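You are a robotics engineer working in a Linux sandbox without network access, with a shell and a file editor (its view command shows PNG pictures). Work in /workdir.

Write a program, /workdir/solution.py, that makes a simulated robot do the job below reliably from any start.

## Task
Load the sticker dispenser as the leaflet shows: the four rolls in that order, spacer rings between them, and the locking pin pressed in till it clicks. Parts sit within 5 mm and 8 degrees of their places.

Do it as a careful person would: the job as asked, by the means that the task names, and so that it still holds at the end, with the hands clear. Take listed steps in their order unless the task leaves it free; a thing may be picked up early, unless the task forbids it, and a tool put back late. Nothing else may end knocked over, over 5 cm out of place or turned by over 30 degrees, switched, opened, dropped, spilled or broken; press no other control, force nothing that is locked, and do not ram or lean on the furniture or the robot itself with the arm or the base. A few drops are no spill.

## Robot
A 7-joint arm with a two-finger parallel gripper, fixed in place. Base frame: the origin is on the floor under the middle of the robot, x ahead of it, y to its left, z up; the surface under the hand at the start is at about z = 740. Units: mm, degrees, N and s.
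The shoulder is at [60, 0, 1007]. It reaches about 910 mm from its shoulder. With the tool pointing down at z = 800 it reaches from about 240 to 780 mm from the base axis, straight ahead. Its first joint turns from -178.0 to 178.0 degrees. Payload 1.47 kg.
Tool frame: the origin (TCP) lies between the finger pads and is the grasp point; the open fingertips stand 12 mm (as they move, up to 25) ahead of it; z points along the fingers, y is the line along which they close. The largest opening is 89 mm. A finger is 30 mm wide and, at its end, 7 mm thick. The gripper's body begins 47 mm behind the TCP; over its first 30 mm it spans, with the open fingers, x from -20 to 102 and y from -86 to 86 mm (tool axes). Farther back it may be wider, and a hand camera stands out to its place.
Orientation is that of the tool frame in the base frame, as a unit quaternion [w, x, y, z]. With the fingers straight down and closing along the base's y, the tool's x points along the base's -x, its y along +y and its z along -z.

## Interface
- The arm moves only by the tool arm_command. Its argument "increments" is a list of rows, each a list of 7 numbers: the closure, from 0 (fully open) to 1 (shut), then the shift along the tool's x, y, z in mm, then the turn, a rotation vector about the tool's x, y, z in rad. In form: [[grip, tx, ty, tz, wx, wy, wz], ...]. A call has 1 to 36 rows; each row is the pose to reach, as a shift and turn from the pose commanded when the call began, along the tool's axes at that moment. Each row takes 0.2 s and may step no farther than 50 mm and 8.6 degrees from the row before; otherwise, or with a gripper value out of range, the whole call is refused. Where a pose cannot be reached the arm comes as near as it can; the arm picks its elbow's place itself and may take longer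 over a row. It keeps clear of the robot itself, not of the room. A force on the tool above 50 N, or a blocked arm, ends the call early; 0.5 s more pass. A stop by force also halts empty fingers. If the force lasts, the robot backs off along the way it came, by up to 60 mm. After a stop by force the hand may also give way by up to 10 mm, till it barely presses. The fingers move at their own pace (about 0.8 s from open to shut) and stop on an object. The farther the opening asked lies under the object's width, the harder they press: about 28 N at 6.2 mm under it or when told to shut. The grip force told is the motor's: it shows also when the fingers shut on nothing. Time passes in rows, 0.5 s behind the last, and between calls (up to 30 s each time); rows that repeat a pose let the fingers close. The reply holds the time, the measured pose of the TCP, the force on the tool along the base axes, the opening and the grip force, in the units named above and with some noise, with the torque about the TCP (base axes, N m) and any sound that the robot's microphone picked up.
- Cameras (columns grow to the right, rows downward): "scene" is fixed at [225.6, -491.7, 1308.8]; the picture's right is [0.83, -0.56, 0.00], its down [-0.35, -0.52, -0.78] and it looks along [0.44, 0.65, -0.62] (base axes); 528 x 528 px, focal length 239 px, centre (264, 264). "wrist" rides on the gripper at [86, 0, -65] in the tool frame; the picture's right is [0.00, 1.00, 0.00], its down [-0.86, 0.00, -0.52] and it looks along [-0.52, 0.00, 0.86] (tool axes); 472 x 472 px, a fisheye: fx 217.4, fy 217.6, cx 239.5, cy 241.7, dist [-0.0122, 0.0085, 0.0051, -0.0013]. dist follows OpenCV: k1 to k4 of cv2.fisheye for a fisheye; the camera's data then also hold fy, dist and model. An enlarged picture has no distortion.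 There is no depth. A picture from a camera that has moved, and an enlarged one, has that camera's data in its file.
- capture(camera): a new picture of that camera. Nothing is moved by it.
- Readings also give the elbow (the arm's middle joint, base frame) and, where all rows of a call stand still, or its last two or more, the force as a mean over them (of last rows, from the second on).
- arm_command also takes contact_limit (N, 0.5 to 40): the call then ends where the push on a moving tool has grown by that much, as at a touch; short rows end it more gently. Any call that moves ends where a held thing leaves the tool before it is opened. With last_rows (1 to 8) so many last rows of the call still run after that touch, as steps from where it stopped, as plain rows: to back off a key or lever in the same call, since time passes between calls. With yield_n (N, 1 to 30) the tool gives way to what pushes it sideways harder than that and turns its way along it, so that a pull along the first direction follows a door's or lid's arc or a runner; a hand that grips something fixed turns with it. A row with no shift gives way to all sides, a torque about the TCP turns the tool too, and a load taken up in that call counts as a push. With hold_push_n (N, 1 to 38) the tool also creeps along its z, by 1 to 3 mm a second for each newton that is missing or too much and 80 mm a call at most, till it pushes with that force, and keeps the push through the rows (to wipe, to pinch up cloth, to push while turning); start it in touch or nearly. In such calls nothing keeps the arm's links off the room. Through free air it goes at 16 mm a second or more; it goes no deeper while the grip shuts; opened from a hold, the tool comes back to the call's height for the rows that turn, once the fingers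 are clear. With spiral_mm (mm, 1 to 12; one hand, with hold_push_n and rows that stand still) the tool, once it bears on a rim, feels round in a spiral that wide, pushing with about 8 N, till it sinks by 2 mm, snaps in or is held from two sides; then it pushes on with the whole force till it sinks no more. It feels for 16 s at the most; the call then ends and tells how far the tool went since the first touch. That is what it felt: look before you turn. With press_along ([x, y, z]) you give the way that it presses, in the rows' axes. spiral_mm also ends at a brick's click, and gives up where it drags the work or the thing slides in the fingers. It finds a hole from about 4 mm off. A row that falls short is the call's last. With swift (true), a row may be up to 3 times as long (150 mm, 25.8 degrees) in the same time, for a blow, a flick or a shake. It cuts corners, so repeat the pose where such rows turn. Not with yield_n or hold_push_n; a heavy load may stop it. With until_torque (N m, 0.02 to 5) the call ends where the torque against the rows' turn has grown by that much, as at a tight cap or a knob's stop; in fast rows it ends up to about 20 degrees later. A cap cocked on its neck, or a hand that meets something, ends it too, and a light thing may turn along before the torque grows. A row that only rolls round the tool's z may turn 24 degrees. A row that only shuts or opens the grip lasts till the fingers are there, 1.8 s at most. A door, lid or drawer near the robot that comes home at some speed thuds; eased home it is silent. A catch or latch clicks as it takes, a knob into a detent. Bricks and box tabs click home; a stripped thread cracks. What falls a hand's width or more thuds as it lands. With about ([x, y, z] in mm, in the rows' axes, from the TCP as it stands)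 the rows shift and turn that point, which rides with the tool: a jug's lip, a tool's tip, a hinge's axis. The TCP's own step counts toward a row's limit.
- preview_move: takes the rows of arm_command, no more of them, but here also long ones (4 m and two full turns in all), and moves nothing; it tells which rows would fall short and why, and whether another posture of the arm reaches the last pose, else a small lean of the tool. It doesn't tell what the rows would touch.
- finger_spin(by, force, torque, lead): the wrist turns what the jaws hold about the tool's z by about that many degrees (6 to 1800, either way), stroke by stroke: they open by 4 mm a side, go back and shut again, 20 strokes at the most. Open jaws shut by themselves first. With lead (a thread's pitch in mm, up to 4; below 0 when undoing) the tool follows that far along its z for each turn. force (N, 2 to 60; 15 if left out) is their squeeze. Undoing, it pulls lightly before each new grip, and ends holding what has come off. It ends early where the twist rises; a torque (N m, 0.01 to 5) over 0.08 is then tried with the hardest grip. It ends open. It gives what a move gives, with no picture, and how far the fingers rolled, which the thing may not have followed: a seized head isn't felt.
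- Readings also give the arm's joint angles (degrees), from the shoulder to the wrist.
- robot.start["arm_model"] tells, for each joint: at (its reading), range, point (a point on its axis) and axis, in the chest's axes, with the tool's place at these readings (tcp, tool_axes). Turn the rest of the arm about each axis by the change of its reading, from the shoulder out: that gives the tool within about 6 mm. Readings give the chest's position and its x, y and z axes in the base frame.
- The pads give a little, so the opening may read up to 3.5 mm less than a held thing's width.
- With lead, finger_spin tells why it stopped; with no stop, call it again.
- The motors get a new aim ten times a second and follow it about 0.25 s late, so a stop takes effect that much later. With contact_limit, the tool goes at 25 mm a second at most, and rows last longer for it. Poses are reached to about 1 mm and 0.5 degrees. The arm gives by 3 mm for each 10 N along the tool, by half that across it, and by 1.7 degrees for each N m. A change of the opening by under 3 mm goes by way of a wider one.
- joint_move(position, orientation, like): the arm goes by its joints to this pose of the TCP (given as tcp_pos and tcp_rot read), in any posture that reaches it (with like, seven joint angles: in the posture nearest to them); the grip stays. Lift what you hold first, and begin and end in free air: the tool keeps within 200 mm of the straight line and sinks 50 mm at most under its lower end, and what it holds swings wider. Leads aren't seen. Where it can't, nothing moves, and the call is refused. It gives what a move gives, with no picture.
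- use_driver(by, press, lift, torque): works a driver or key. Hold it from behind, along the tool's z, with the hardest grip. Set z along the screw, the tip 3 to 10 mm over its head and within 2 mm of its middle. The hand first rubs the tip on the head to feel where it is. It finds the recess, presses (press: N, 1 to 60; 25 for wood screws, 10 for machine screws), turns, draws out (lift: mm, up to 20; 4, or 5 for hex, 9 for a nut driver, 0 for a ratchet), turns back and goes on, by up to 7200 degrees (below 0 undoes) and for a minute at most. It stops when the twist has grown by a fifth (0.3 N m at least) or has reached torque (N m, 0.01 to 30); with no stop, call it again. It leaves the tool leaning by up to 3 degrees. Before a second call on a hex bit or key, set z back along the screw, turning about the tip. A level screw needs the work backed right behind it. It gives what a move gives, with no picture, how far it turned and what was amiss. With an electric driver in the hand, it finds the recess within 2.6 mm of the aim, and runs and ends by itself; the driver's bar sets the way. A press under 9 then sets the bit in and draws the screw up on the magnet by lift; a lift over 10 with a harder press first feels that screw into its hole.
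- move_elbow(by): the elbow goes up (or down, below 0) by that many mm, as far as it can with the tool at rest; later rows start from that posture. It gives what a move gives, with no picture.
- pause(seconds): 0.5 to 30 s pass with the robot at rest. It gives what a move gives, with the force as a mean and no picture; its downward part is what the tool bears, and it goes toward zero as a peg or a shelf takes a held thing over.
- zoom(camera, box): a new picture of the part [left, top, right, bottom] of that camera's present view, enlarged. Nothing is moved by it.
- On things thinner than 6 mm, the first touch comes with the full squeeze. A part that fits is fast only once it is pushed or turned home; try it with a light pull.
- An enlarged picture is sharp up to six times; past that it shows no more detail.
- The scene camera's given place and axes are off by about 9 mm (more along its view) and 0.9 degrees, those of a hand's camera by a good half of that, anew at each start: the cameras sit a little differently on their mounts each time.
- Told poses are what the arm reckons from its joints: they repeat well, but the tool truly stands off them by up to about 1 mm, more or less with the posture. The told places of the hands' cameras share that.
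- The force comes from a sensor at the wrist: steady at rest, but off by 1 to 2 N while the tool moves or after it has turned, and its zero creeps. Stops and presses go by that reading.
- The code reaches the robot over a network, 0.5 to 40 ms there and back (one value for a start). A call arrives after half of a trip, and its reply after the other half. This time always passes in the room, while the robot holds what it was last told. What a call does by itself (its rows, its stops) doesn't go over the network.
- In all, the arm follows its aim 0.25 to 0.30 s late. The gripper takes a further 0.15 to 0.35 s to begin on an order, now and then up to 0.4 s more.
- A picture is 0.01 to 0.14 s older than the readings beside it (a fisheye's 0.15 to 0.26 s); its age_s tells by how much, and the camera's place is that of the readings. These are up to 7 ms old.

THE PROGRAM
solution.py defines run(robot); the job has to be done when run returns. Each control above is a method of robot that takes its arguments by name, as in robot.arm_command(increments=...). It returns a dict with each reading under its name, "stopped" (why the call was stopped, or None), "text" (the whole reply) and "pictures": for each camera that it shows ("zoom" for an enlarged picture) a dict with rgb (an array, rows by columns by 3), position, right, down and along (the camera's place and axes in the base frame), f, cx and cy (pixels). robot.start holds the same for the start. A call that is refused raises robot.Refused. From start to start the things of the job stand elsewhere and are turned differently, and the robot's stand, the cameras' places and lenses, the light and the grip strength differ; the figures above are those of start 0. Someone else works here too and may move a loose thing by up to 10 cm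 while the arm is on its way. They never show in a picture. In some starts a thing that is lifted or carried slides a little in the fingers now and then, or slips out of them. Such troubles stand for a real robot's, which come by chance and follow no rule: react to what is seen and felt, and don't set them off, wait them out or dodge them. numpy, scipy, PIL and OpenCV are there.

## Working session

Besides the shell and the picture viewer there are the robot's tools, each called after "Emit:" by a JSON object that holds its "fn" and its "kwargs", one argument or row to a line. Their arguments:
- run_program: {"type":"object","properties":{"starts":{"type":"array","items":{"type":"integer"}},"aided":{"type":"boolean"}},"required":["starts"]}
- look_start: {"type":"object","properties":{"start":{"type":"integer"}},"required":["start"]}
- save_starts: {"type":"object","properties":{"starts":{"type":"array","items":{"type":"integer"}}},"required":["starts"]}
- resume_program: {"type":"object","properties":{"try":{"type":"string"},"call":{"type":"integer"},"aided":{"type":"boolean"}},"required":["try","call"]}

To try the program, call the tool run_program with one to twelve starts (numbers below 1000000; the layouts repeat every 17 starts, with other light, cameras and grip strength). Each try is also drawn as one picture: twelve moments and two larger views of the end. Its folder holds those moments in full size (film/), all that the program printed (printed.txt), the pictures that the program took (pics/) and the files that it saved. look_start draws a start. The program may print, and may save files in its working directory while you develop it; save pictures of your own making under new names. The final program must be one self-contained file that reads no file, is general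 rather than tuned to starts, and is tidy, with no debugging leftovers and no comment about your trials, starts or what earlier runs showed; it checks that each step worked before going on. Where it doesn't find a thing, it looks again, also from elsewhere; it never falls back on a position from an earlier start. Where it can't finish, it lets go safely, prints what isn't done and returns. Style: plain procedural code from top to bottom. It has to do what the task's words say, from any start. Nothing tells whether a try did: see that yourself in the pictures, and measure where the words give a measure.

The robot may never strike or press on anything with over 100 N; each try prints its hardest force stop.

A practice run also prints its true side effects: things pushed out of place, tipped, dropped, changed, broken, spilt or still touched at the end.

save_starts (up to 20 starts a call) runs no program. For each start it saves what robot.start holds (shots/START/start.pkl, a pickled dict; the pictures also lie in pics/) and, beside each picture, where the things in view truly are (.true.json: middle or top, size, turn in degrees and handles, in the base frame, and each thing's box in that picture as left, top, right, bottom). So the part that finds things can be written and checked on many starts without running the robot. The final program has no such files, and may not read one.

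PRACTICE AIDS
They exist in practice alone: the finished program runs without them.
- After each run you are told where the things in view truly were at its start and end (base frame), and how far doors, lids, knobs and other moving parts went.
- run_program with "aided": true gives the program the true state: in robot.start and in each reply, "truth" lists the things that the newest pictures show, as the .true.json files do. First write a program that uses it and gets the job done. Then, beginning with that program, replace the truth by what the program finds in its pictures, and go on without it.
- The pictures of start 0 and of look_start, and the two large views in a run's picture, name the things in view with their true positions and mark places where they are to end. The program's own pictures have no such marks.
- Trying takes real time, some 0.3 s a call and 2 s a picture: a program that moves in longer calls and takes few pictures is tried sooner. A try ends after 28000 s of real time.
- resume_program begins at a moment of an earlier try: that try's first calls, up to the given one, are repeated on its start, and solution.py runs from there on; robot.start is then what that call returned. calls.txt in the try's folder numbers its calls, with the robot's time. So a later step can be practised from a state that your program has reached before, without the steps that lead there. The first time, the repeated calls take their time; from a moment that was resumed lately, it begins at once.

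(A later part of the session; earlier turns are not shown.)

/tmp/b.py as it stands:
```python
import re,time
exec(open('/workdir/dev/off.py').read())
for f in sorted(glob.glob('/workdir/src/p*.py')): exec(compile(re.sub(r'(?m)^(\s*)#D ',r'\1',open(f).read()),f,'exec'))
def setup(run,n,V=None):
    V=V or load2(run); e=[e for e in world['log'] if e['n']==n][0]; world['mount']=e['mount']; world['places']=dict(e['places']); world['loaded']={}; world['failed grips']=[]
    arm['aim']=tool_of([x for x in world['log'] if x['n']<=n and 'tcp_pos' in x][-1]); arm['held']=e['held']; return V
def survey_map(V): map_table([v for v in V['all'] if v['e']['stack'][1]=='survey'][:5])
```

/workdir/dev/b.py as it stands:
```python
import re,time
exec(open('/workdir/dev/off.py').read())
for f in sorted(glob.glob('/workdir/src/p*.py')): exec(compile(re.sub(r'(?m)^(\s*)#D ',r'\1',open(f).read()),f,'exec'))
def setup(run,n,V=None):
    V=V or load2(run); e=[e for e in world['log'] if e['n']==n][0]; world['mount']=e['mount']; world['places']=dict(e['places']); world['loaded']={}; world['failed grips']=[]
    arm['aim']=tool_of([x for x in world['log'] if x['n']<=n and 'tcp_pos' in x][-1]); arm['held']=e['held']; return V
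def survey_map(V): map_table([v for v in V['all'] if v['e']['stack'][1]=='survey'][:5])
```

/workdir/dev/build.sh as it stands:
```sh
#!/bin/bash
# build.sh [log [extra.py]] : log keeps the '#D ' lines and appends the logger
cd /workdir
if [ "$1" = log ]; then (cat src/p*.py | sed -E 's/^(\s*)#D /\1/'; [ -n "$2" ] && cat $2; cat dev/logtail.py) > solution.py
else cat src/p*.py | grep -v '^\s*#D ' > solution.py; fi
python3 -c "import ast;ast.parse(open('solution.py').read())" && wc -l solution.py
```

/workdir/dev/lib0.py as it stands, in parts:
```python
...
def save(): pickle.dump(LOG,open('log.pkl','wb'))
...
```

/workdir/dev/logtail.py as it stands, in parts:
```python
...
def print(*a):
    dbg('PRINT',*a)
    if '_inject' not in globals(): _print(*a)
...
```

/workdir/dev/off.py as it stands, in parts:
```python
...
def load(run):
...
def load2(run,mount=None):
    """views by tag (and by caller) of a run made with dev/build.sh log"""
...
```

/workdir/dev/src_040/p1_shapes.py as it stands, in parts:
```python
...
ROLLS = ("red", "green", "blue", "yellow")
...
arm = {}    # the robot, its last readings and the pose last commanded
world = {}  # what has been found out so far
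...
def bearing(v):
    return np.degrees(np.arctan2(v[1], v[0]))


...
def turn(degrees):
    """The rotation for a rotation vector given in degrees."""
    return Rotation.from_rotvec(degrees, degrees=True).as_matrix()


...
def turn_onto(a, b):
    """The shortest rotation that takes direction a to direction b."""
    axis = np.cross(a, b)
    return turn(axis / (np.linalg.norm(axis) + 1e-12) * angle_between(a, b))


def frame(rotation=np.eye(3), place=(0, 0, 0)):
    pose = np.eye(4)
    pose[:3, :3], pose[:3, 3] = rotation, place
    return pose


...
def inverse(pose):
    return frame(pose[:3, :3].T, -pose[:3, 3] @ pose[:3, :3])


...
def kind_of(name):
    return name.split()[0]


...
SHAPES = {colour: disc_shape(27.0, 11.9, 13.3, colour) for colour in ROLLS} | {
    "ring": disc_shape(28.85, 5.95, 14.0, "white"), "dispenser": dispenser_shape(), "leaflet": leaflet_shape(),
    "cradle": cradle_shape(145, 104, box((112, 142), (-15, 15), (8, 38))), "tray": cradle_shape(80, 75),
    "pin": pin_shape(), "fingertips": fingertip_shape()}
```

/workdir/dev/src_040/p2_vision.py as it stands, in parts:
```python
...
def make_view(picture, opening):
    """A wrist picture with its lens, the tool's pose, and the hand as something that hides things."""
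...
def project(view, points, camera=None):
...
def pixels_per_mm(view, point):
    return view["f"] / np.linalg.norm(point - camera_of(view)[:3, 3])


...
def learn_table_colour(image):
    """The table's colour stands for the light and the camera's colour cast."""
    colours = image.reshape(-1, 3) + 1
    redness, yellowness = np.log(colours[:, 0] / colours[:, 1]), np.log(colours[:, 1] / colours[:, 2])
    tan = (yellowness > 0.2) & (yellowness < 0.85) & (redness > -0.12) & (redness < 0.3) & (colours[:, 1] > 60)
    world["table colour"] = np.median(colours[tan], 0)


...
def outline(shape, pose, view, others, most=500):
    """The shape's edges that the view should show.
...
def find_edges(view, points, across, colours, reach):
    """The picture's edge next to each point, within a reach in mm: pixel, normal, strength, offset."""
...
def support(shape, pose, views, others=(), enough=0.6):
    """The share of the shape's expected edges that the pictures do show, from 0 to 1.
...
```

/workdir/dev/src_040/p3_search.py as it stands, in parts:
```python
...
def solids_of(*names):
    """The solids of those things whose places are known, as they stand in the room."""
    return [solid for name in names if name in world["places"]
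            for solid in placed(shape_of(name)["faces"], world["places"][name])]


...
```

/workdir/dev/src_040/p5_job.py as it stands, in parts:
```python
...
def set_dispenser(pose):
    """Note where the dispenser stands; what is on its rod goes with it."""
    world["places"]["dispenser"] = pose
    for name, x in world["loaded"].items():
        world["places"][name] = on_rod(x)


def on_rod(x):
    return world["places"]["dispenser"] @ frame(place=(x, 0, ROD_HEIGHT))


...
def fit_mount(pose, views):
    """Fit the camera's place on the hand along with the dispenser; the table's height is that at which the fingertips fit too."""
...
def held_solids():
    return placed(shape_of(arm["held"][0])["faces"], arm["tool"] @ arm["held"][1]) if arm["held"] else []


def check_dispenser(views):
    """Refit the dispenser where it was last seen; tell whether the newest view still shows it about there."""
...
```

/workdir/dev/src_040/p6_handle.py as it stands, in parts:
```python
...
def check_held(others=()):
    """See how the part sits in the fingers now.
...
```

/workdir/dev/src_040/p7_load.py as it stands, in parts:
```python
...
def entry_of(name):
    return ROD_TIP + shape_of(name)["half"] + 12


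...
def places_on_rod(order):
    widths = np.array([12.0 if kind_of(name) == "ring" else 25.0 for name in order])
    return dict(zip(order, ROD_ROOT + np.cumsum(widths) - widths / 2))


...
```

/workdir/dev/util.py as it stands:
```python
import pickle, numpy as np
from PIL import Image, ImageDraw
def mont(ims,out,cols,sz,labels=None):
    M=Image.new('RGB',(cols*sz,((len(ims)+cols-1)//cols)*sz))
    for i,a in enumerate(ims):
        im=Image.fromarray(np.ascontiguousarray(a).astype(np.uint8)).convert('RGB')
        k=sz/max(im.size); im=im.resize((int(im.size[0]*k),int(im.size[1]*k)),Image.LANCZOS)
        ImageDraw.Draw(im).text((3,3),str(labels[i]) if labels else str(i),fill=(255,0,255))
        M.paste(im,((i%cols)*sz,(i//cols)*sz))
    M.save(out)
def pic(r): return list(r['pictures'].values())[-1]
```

View /tmp/m.png

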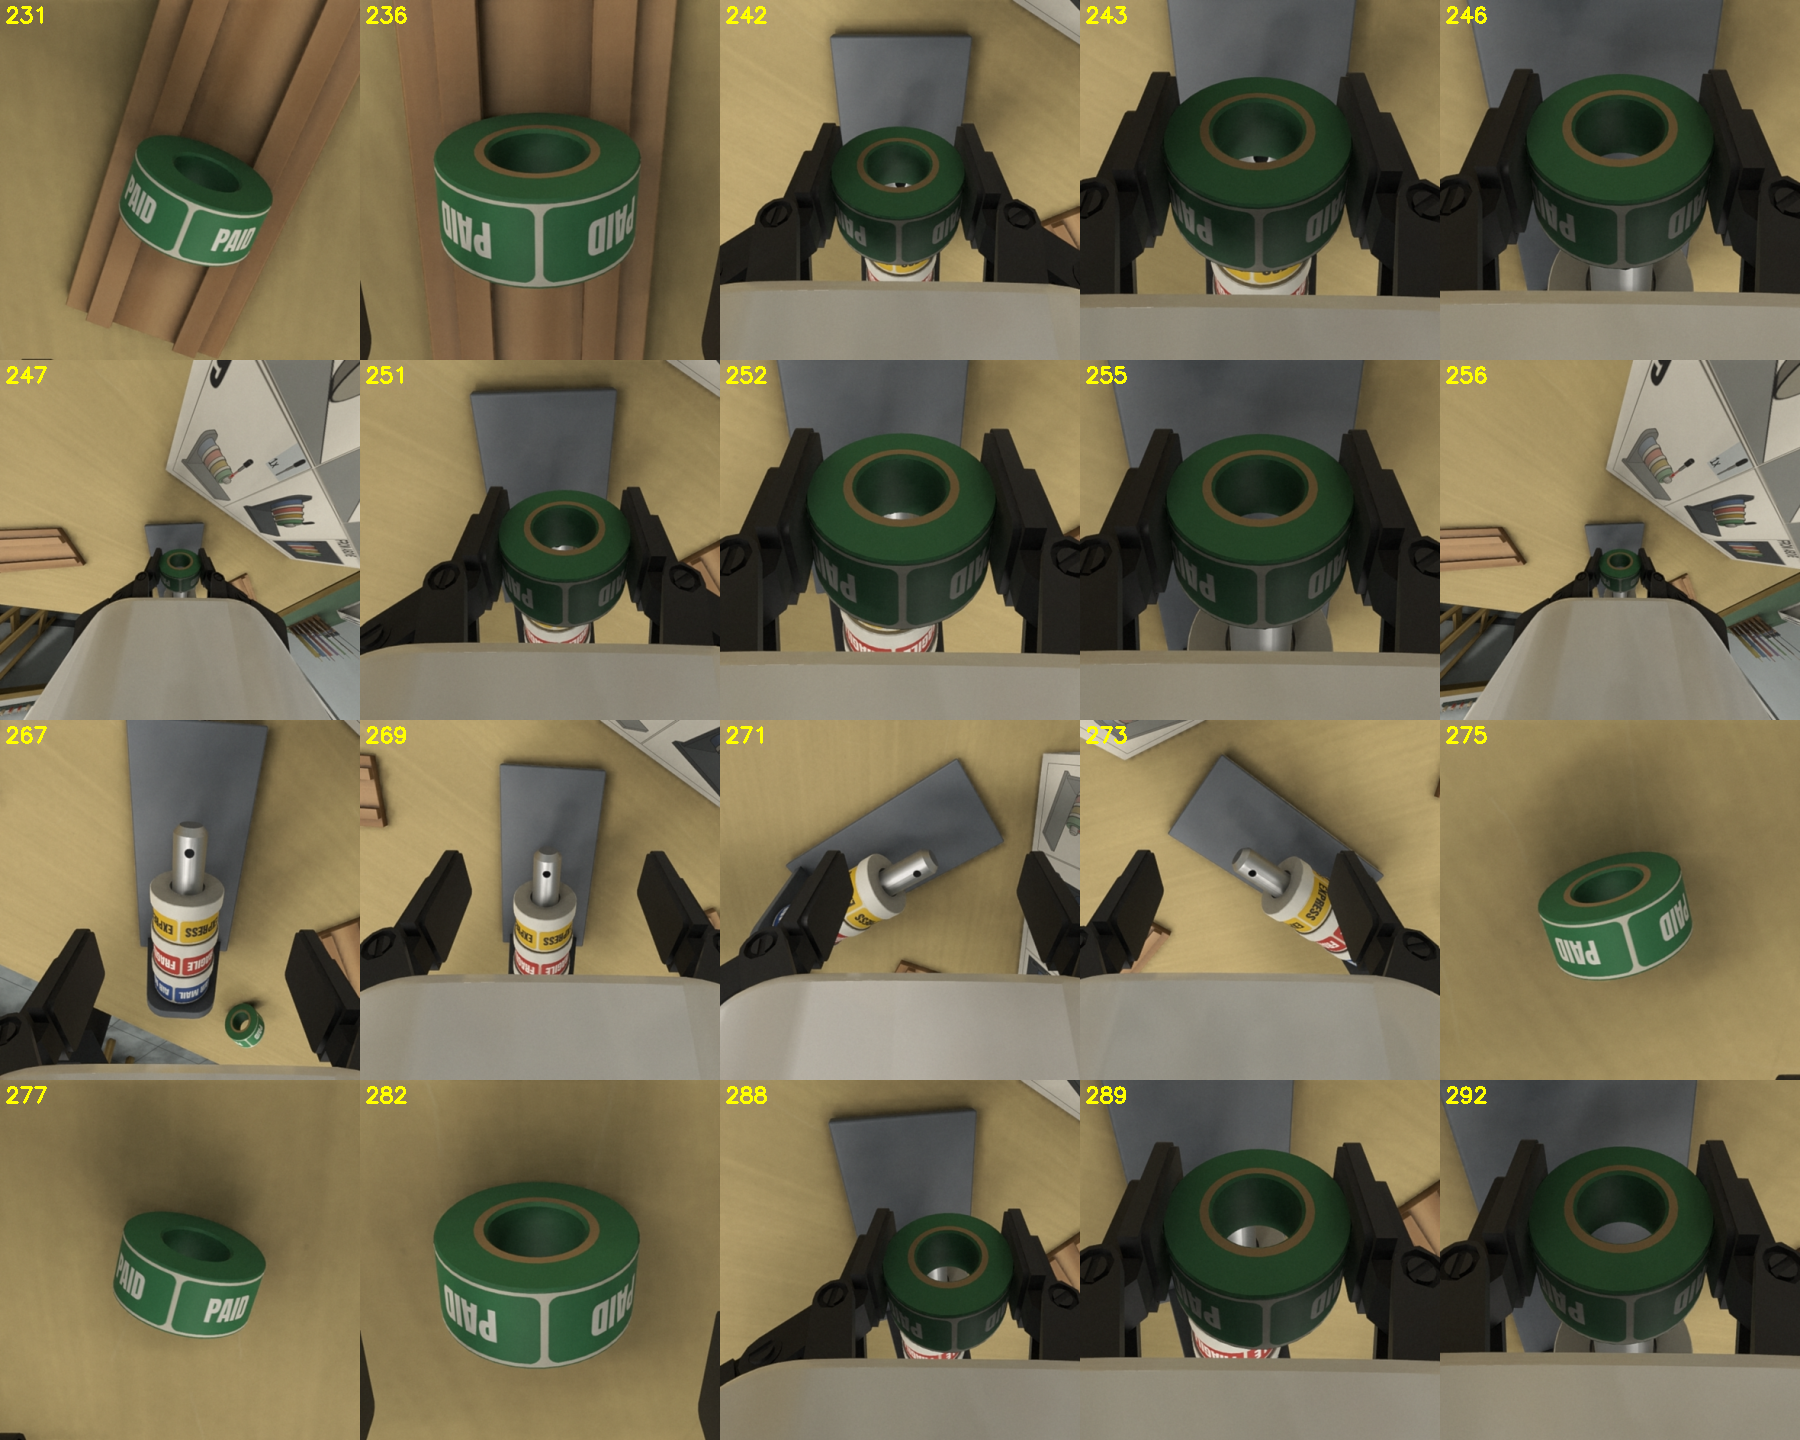

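```bash
cd /workdir && cat dev/off.py dev/logtail.py; grep -n "#D" src/*.py | grep -i -E "disp" ; ls runs/*/log2.pkl | wc -l; grep -h -i "disp" runs/039_start*/mylog.txt | head -20
```

```text
# offline helpers: load the sources and logs
import sys,pickle,time,numpy as np
sys.path.insert(0,'/workdir/dev')
from util import mont,pic
import os
for f in sorted(os.listdir('/workdir/src')):
    if f.startswith('p') and f.endswith('.py'): exec(compile(open('/workdir/src/'+f).read(),f,'exec'))
np.set_printoptions(precision=2,suppress=True,linewidth=170)
def tool_of(r):
    q=r['tcp_rot']; return frame(Rotation.from_quat([*q[1:],q[0]]).as_matrix(),r['tcp_pos'])
def load(run):
    L=pickle.load(open(f'/workdir/runs/{run}/log.pkl','rb')); s=L[0][1]; world.clear()
    world['told mount']=world['mount']=inverse(tool_of(s))@camera_pose(s['pictures']['wrist']); world['table']=740.; world['places']={}
    V={}
    for t,r in L[1:]:
        if t=='scene' or 'last' not in r: continue
        v=make_view(pic(r),r['last']['grip_width']); v['truth']=r.get('truth'); v['rgb']=pic(r)['rgb']; V.setdefault(t,[]).append(v)
    learn_table_colour((V.get('survey') or list(V.values())[0])[0]['image'])
    return V
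def true_pose(t):
    c=np.array(t['centre']); n=t['name']; R=turn(Z*t['yaw'])
    if 'dispenser' in n or 'cradle' in n: return frame(R,[c[0],c[1],740])
    if 'leaflet' in n: return frame(R,[c[0],c[1],740]-R[:,1]*92)
    if 'pin' in n:
        ax=-(R@turn(X*t['tilt']))[:,2]; return along(ax,c-21.5*ax)
    return frame(turn(Z*(t['yaw']+90)),c)
def kind(t):
    n=t['name']; return {'sticker dispenser':'dispenser','spacer ring':'ring','locking pin':'pin','roll cradle':'cradle','spacer cradle':None}.get(n,n.split()[0])
def things(v,k): return [true_pose(t) for t in v['truth'] if kind(t)==k]
def draw(v,*items,k=2):
    im=cv2.resize(v['rgb'],None,fx=k,fy=k,interpolation=cv2.INTER_CUBIC)
    for it in items:
        P=outline(SHAPES[it[0]],it[1],v,it[2] if len(it)>2 else ())[0]
        for q in project(v,P): cv2.circle(im,tuple(int(round(x)) for x in ((q+.5)*k-.5)*4),7,(255,0,255),-1,cv2.LINE_AA,2)
    return im
RUNS=['009_start%d'%s for s in (1,2,3,7,9,10,11,15)]
import json,glob
def start_truth(run):
    n=int(run.split('start')[1])%17
    T=json.load(open(glob.glob(f'/workdir/shots/{n}/pics/*scene.true.json')[0]))
    T=T if isinstance(T,list) else T['things']
    return T
def err(p,t): 
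    if p is None: return None
    d=inverse(t)@p; return np.r_[d[:3,3],turn_of(d[:3,:3])].round(1)
def tr(run,k): return [true_pose(t) for t in start_truth(run) if kind(t)==k]
from PIL import Image
def load2(run,mount=None):
    """views by tag (and by caller) of a run made with dev/build.sh log"""
    D=pickle.load(open(f'/workdir/runs/{run}/log2.pkl','rb')); world.clear()
    world.update({'told mount':D['told'],'mount':D['told'] if mount is None else mount,'table':740.,'places':{}})
    files=sorted((f for f in glob.glob(f'/workdir/runs/{run}/pics/*.png') if '/000_' not in f),key=lambda f:int(os.path.basename(f).split('_')[0]))
    V={}; world['log']=D['log']; [e['stack'].extend(['']*3) for e in D['log']]; T=list(D['start'].get('truth') or [])
    for e in D['log']:
        for k,p in e['pics'].items():
            if e['call'] not in('capture','zoom'): continue
            p=dict(p); p['rgb']=np.array(Image.open(files.pop(0)).convert('RGB'))
            v=make_view(p,e['opening']); v.update(rgb=p['rgb'],truth=e.get('truth'),e=e,n=e['n']); V.setdefault(e['tag'] or e['stack'][1],[]).append(v); V.setdefault('all',[]).append(v)
    learn_table_colour(V['all'][0]['image'])
    return V
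def tr2(V,k):
    out=[]
    for v in V['all']:
        for p in things(v,k):
            if all(distance(p,q)>5 for q in out): out.append(p)
    return out
RUNS2=['011_start1','011_start9']+['012_start%d'%s for s in (20,24,27,28,29,31,32,22,33,25)]
def dbg(*a): print(*[round(float(x),2) if isinstance(x,float) else x for x in a])
def derr(p,t):
    d=inverse(t)@p; a=d[:3,0]*np.sign(d[0,0]); return np.r_[d[:3,3],np.degrees(a[1:])].round(1)


# ---- dev logging
import pickle as _pk, sys as _sys, time as _time, traceback as _tb
_LOG=[]; _TXT=[]; _N=[0]; _TAG=['']; _TRUTH=[None]
def dbg(*a):
    _TXT.append('[%d] '%_N[0]+' '.join(np.array2string(x,precision=2,suppress_small=True) if isinstance(x,np.ndarray) else ('%.2f'%x if isinstance(x,float) else str(x)) for x in a))
_print=print
def print(*a):
    dbg('PRINT',*a)
    if '_inject' not in globals(): _print(*a)
class _Proxy:
    def __init__(s,r): s.r=r; s.start=r.start; s.Refused=r.Refused; _TRUTH[0]=r.start.get('truth')
    def __getattr__(s,n):
        def f(**kw):
            fr=_sys._getframe(1); names=[]
            while fr and len(names)<7 and fr.f_code.co_name!='run': names.append(fr.f_code.co_name); fr=fr.f_back
            if n=='arm_command' and '_inject' in globals(): kw=_inject(kw)
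            rep=getattr(s.r,n)(**kw); _N[0]+=1
            if rep.get('truth'): _TRUTH[0]=rep['truth']
            e={k:v for k,v in rep.items() if k not in('pictures','text')}
            e.update(n=_N[0],call=n,stack=names,tag=_TAG[0],pics={k:{a:b for a,b in p.items() if a!='rgb'} for k,p in rep.get('pictures',{}).items()},opening=arm.get('opening'),mount=world.get('mount'),places=dict(world.get('places',{})),table=world.get('table'),held=arm.get('held'),kw=kw)
            _LOG.append(e)
            if 'tcp_pos' in rep: dbg(n,'<'.join(names[1:5]),len(kw.get('increments',[])),rep['tcp_pos'],'F',rep['wrist_force'],'w',rep['grip_width'],'J',[round(j) for j in rep['joint angles']],rep.get('heard') or '',(rep['stopped'] or '')[:90])
            else: dbg(n,'<'.join(names[1:5]))
            return rep
        return f
_run=run
def run(robot):
    t0=_time.process_time()
    try: _run(_Proxy(robot))
    except Exception: _TXT.append(_tb.format_exc()); _print(_tb.format_exc()[-600:])
    finally:
        _TXT.append('cpu %.1f'%(_time.process_time()-t0))
        _pk.dump({'log':_LOG,'told':world.get('told mount'),'table colour':world.get('table colour'),'start':{k:v for k,v in robot.start.items() if k!='pictures'}},open('log2.pkl','wb')); open('mylog.txt','w').write('\n'.join(_TXT)+'\n')
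src/p5_job.py:137:    #D dbg('dispenser', share, (inverse(pose) @ fit)[:3, 3], wrap(bearing(fit[:, 0]) - bearing(pose[:, 0])))
src/p5_job.py:160:        #D dbg('found dispenser', share, pose if pose is None else pose[:3, 3])
120
[15] dispenser 0.6361009 [ 504.37 -438.16  751.28]
[48] dispenser 0.6793399 [-2.01  0.18  0.  ] 0.03
[53] dispenser 0.7242004 [-0.23  0.28  0.  ] 0.16
[63] dispenser 0.9134729 [ 2.36 -0.23  0.  ] -0.22
[77] dispenser 0.9384863 [-0.4  -0.27  0.  ] 0.12
[82] dispenser 0.9462531 [0.17 0.2  0.  ] 0.09
[92] dispenser 0.9193337 [ 0.3  -0.21  0.  ] -0.24
[107] dispenser 0.94608057 [-0.59  0.09  0.  ] 0.17
[112] dispenser 0.7901282 [-0.32  0.11  0.  ] 0.05
[122] dispenser 0.91070247 [ 0.66 -0.26  0.  ] -0.20
[136] dispenser 0.9065223 [-0.07  0.42  0.  ] 0.19
[141] dispenser 0.9327956 [-0.09 -0.05  0.  ] -0.02
[150] dispenser 0.92358637 [ 0.17 -0.04  0.  ] -0.20
[164] dispenser 0.8513026 [0.05 0.16 0.  ] 0.22
[169] dispenser 0.9434399 [ 0.13 -0.21  0.  ] -0.09
[176] dispenser 0.87397933 [-0.01 -0.19  0.  ] -0.08
[190] dispenser 0.87781346 [0.03 0.33 0.  ] 0.26
[195] dispenser 0.96178627 [0.05 0.17 0.  ] 0.02
[204] dispenser 0.86887145 [-0.29 -0.77  0.  ] -0.30
[255] dispenser 0.94591194 [-0.4   0.25  0.  ] 0.02
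```

```bash
cd /workdir && python - <<'E'
import glob,re,numpy as np
S=[]
for f in sorted(glob.glob('runs/0[23]*/mylog.txt')):
    L=open(f).read().split('\n')
    for i,l in enumerate(L):
        m=re.match(r'\[(\d+)\] dispenser ([\d.]+) \[\s*(\S+)',l)
        if m and abs(float(m[3]))<50:
            prev=[x for x in L[max(0,i-4):i] if 'zoom' in x]
            if prev and 'thread_disc' in prev[-1] and i>2 and any('feel' in x for x in L[i-7:i]): S.append((float(m[2]),f.split('/')[1],int(m[1])))
s=np.array([x[0] for x in S]); print(len(s),np.percentile(s,[0.5,1,2,5,10,25,50]).round(2),(s<0.5).sum(),(s<0.6).sum())
print([(round(a,2),b,c) for a,b,c in sorted(S)[:25]])
E
grep -l "not lined up" runs/0[2-4]*/printed.txt
```

```text
729 [0.12 0.16 0.21 0.66 0.73 0.84 0.92] 27 28
[(0.1, '026_start115', 370), (0.1, '026_start114', 556), (0.12, '025_start110', 90), (0.12, '026_start114', 205), (0.12, '025_start110', 315), (0.12, '026_start114', 499), (0.14, '026_start114', 630), (0.15, '025_start103', 101), (0.16, '026_start115', 335), (0.19, '025_start111', 240), (0.19, '025_start102', 176), (0.21, '025_start102', 85), (0.21, '026_start112', 239), (0.21, '025_start111', 290), (0.21, '026_start112', 309), (0.21, '025_start111', 145), (0.22, '025_start103', 270), (0.23, '026_start113', 80), (0.23, '025_start102', 232), (0.23, '026_start113', 333), (0.24, '025_start111', 109), (0.25, '021_start43', 294), (0.26, '025_start111', 384), (0.26, '025_start103', 370), (0.32, '021_start66', 346)]
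runs/025_start110/printed.txt
runs/030_start152/printed.txt
runs/041_start182/printed.txt
```

```bash
cd /workdir && cat > /tmp/r182.py <<'E'
exec(open('/workdir/dev/b.py').read())
told=pickle.load(open(sorted(glob.glob('/workdir/runs/039_start*/log2.pkl'))[0],'rb'))['told']
D='/workdir/runs/041_start182/pics/'
world.update({'told mount':told,'mount':told,'table':740.,'places':{},'loaded':{}})
def V(n,op):
    f=glob.glob(D+'%03d_*.json'%n)[-1]; p=json.load(open(f)); p['rgb']=np.array(Image.open(f[:-4]+'png').convert('RGB'))
    v=make_view(p,op); v['rgb']=p['rgb']; return v
ns=lambda k:[int(os.path.basename(f)[:3]) for f in sorted(glob.glob(D+'*_%s.png'%k))]
learn_table_colour(np.vstack([V(n,88.8)['image'] for n in ns('wrist')[1:6]]))
pose=fit_mount(frame(turn(Z*-8),[580,-381,740]),[V(n,88.8) for n in ns('zoom')[:5]]); world['table']=pose[2,3]
print(pose[:3,3],bearing(pose[:,0]))
order=['blue','ring 1','red','ring 2','yellow','ring 3','green']; P=places_on_rod(order)
world['loaded']={k:P[k] for k in order[:6]}; set_dispenser(pose)
out=[]
for a,h,w in (242,246,247),(251,255,256),(288,292,293):
    set_dispenser(pose); va,vh,vw=(V(n,52) for n in (a,h,w))
    arm['tool']=vw['tool']; seat=inverse(vw['tool'])@on_rod(entry_of('green')); arm['held']='green',seat
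    arm['sliding axes']=turn_onto(Z,-arm['tool'][2,:3]*[1,0,1])
    close_up=lambda *x:vh
    print('held',check_held(solids_of('dispenser')))
    others=solids_of(*world['loaded'])+held_solids()
    print('  as known', support(SHAPES['dispenser'],pose,[vw],others,0.02))
    print('  check',check_dispenser([va,vw]))
    p=world['places']['dispenser']
    pts,ac,col,sh=outline(SHAPES['dispenser'],p,vw,others); g,nrm,st,off=find_edges(vw,pts,ac,col,1.0)
    ok=st*(abs(off)<max(1,0.6*pixels_per_mm(vw,pts.mean(0)))); print('  n',len(pts),'ppm',pixels_per_mm(vw,pts.mean(0)),'strength',st.mean(),'off',np.percentile(abs(off),[25,50,75]))
    k=5; im=cv2.resize(vw['rgb'],None,fx=k,fy=k,interpolation=cv2.INTER_CUBIC); Q=(project(vw,pts)+.5)*k-.5
    for q,o in zip(Q,ok): cv2.circle(im,tuple(int(x) for x in q),3,(0,255,0) if o>.5 else (255,0,0),-1)
    c=Q.mean(0).astype(int); out.append(im[c[1]-250:c[1]+450,c[0]-300:c[0]+300])
Image.fromarray(np.hstack(out)).save('/tmp/m.png')
E
python /tmp/r182.py
```

```text
mount [ 580.18 -380.88  739.91] -0.52
mount [ 580.21 -380.95  739.42] 0.0
[ 580.21 -380.95  739.42] -8.363042566210272
held green 0.6666667 [-0.43 -0.52 -2.05] [-0.    0.49  0.21]
held green 0.825 [-2.05 -0.87 -1.32] [ 0.   -0.07 -0.05]
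held True
  as known 0.8666667
dispenser 0.86538464 [0.02 0.41 0.  ] 0.18
  check True
  n 104 ppm 0.660400160507756 strength 0.9230769 off [0.24 0.42 0.72]
held green 0.6476794 [-0.28 -0.53 -2.1 ] [-0.    0.45 -0.04]
held green 0.85 [-2.34 -0.69 -0.92] [ 0.   -0.18 -0.03]
held True
  as known 0.9245283
dispenser 0.39814815 [-2.23  0.75  0.  ] 0.11
  check False
  n 106 ppm 0.6542698140989652 strength 0.9433962 off [0.21 0.51 0.64]
held green 0.77804303 [ 0.01 -0.34  0.65] [ 0.01  1.02 -0.04]
held green 0.87679315 [-0.65 -0.14  1.26] [0.02 1.96 0.29]
held True
  as known 0.97959185
dispenser 0.9897959 [0.19 0.23 0.  ] 0.08
  check True
  n 98 ppm 0.7132514373405036 strength 0.9897959 off [0.17 0.29 0.45]
```

View /tmp/m.png

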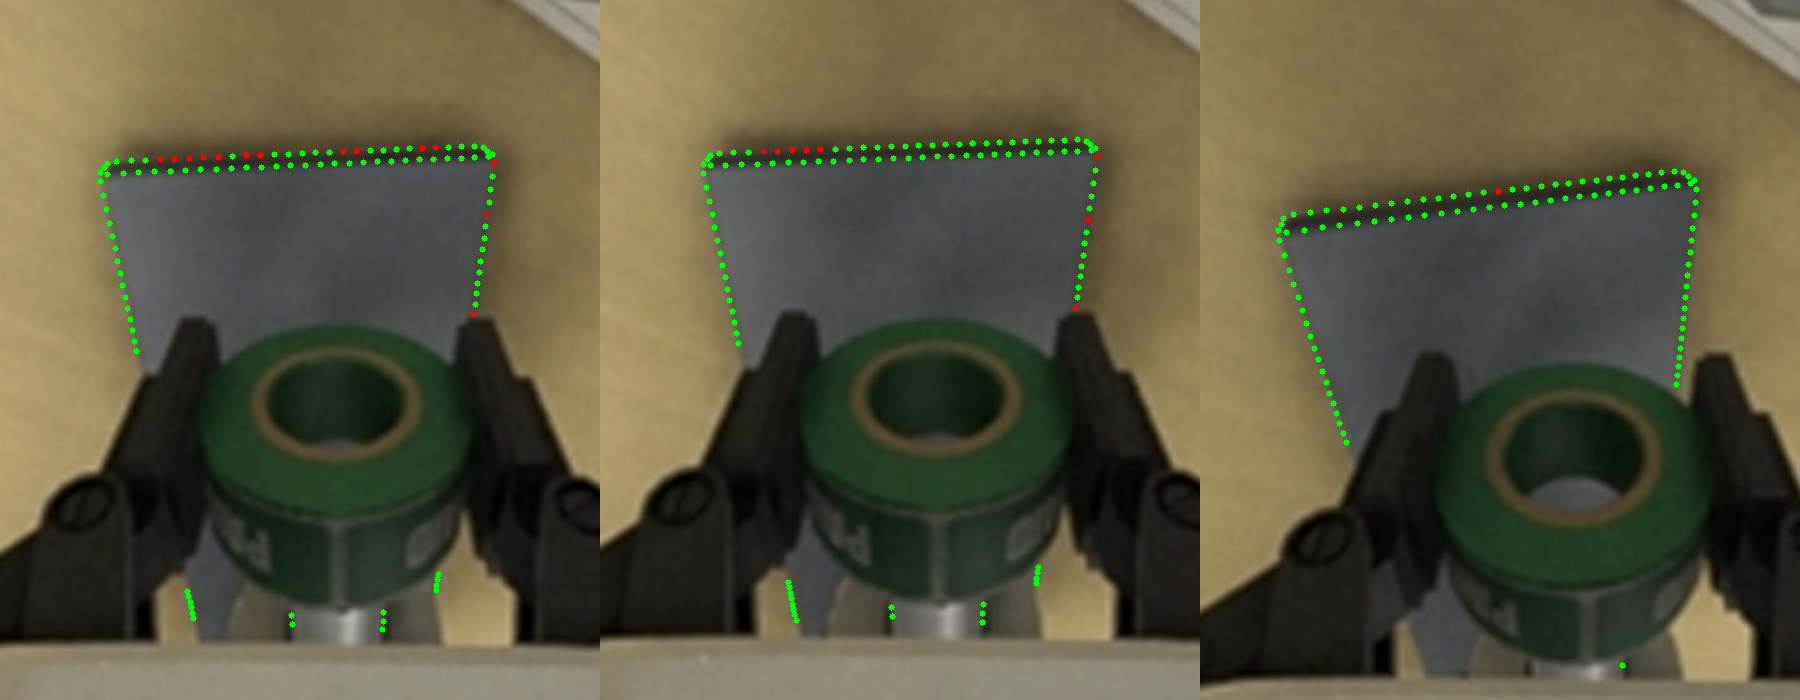

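```bash
cd /workdir && sed -n 128,144p src/p5_job.py && cat > /tmp/known.py <<'E'
exec(open('/workdir/dev/b.py').read())
from multiprocessing import Pool
def one(f):
    run=f.split('/')[-2]; L=open(f).read().split('\n'); low=[]
    for l in L:
        m=re.match(r'\[(\d+)\] dispenser ([\d.]+) \[\s*(\S+)\s+(\S+)\s+0\.\s*\] (\S+)',l)
        if m and float(m[2])<=0.5: low.append((int(m[1]),float(m[2])))
    if not low: return []
    try: V=load2(run)
    except Exception as e: return [(run,'skip',str(e))]
    out=[]
    for n,s in low:
        v=[v for v in V['all'] if v['n']==n]
        if not v: continue
        v=v[0]; e=v['e']; world['mount']=e['mount']; world['places']=dict(e['places']); p=e['places']['dispenser']
        loaded=[k for k,q in e['places'].items() if kind_of(k) in (*ROLLS,'ring') and np.linalg.norm((inverse(p)@q)[1:3,3]-[0,75])<3]
        arm['held']=e['held']; arm['tool']=v['tool']
        out.append((run,n,round(s,2),round(float(support(SHAPES['dispenser'],p,[v],solids_of('leaflet',*loaded)+held_solids(),0.02)),2)))
    return out
with Pool(4) as P: R=sum(P.map(one,sorted(glob.glob('/workdir/runs/0[23]*/mylog.txt'))),[])
ok=[r for r in R if r[1]!='skip']; print(len(ok),len(R)-len(ok)); print(sorted(ok,key=lambda r:-r[3])[:14])
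E
python /tmp/known.py
```

```text
def check_dispenser(views):
    """Refit the dispenser where it was last seen; tell whether the newest view still shows it about there."""
    shape, pose = SHAPES["dispenser"], world["places"]["dispenser"]
    others = solids_of("leaflet", *world["loaded"]) + held_solids()
    guesses = [pose, sweep(shape, [pose], [8 * pose[:3, 0], 5 * pose[:3, 1]], 1.5, views, others)[0][1]]
    fit = best_fit(shape, guesses, views, (4, 3, 2, 1.5, 1), (4, 4, 0, 0, 0, 2), others, enough=0.2)[1]
    share = support(shape, fit, views[-1:], others, 0.02)
    #D dbg('dispenser', share, (inverse(pose) @ fit)[:3, 3], wrap(bearing(fit[:, 0]) - bearing(pose[:, 0])))
    if share > 0.5:
        set_dispenser(fit)
        world["dispenser in doubt"] = False
    return share > 0.5


def look_round(point):
50 0
[('026_start114', 698, 0.42, 0.4), ('026_start114', 713, 0.43, 0.38), ('021_start59', 706, 0.33, 0.31), ('025_start103', 435, 0.36, 0.3), ('025_start110', 161, 0.4, 0.27), ('021_start43', 294, 0.25, 0.25), ('026_start114', 725, 0.43, 0.24), ('021_start66', 346, 0.32, 0.22), ('025_start103', 270, 0.22, 0.21), ('025_start111', 384, 0.26, 0.21), ('026_start113', 80, 0.23, 0.21), ('025_start103', 370, 0.26, 0.2), ('025_start111', 65, 0.22, 0.2), ('025_start111', 441, 0.3, 0.2)]
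```

```bash
cd /workdir && python - <<'E'
f='src/p5_job.py'; s=open(f).read()
a=s[s.index('    share = support(shape, fit, views[-1:], others, 0.02)\n'):s.index('    return share > 0.5\n')+len('    return share > 0.5\n')]
b='''    for place, needed in (fit, 0.5), (pose, 0.7):
        if support(shape, place, views[-1:], others, 0.02) > needed:
            set_dispenser(place)
            world["dispenser in doubt"] = False
            return True
    return False
'''
open(f,'w').write(s.replace(a,b))
E
python /tmp/r182.py | grep -E "check"; dev/build.sh && diff dev/solution_040.py solution.py; cp solution.py dev/solution_042.py; grep -c -E "dbg|#D" solution.py
```

```text
  check True
  check True
  check True
1779 solution.py
1100,1104c1100,1105
<     share = support(shape, fit, views[-1:], others, 0.02)
<     if share > 0.5:
<         set_dispenser(fit)
<         world["dispenser in doubt"] = False
<     return share > 0.5
---
>     for place, needed in (fit, 0.5), (pose, 0.7):
>         if support(shape, place, views[-1:], others, 0.02) > needed:
>             set_dispenser(place)
>             world["dispenser in doubt"] = False
>             return True
>     return False
0
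```

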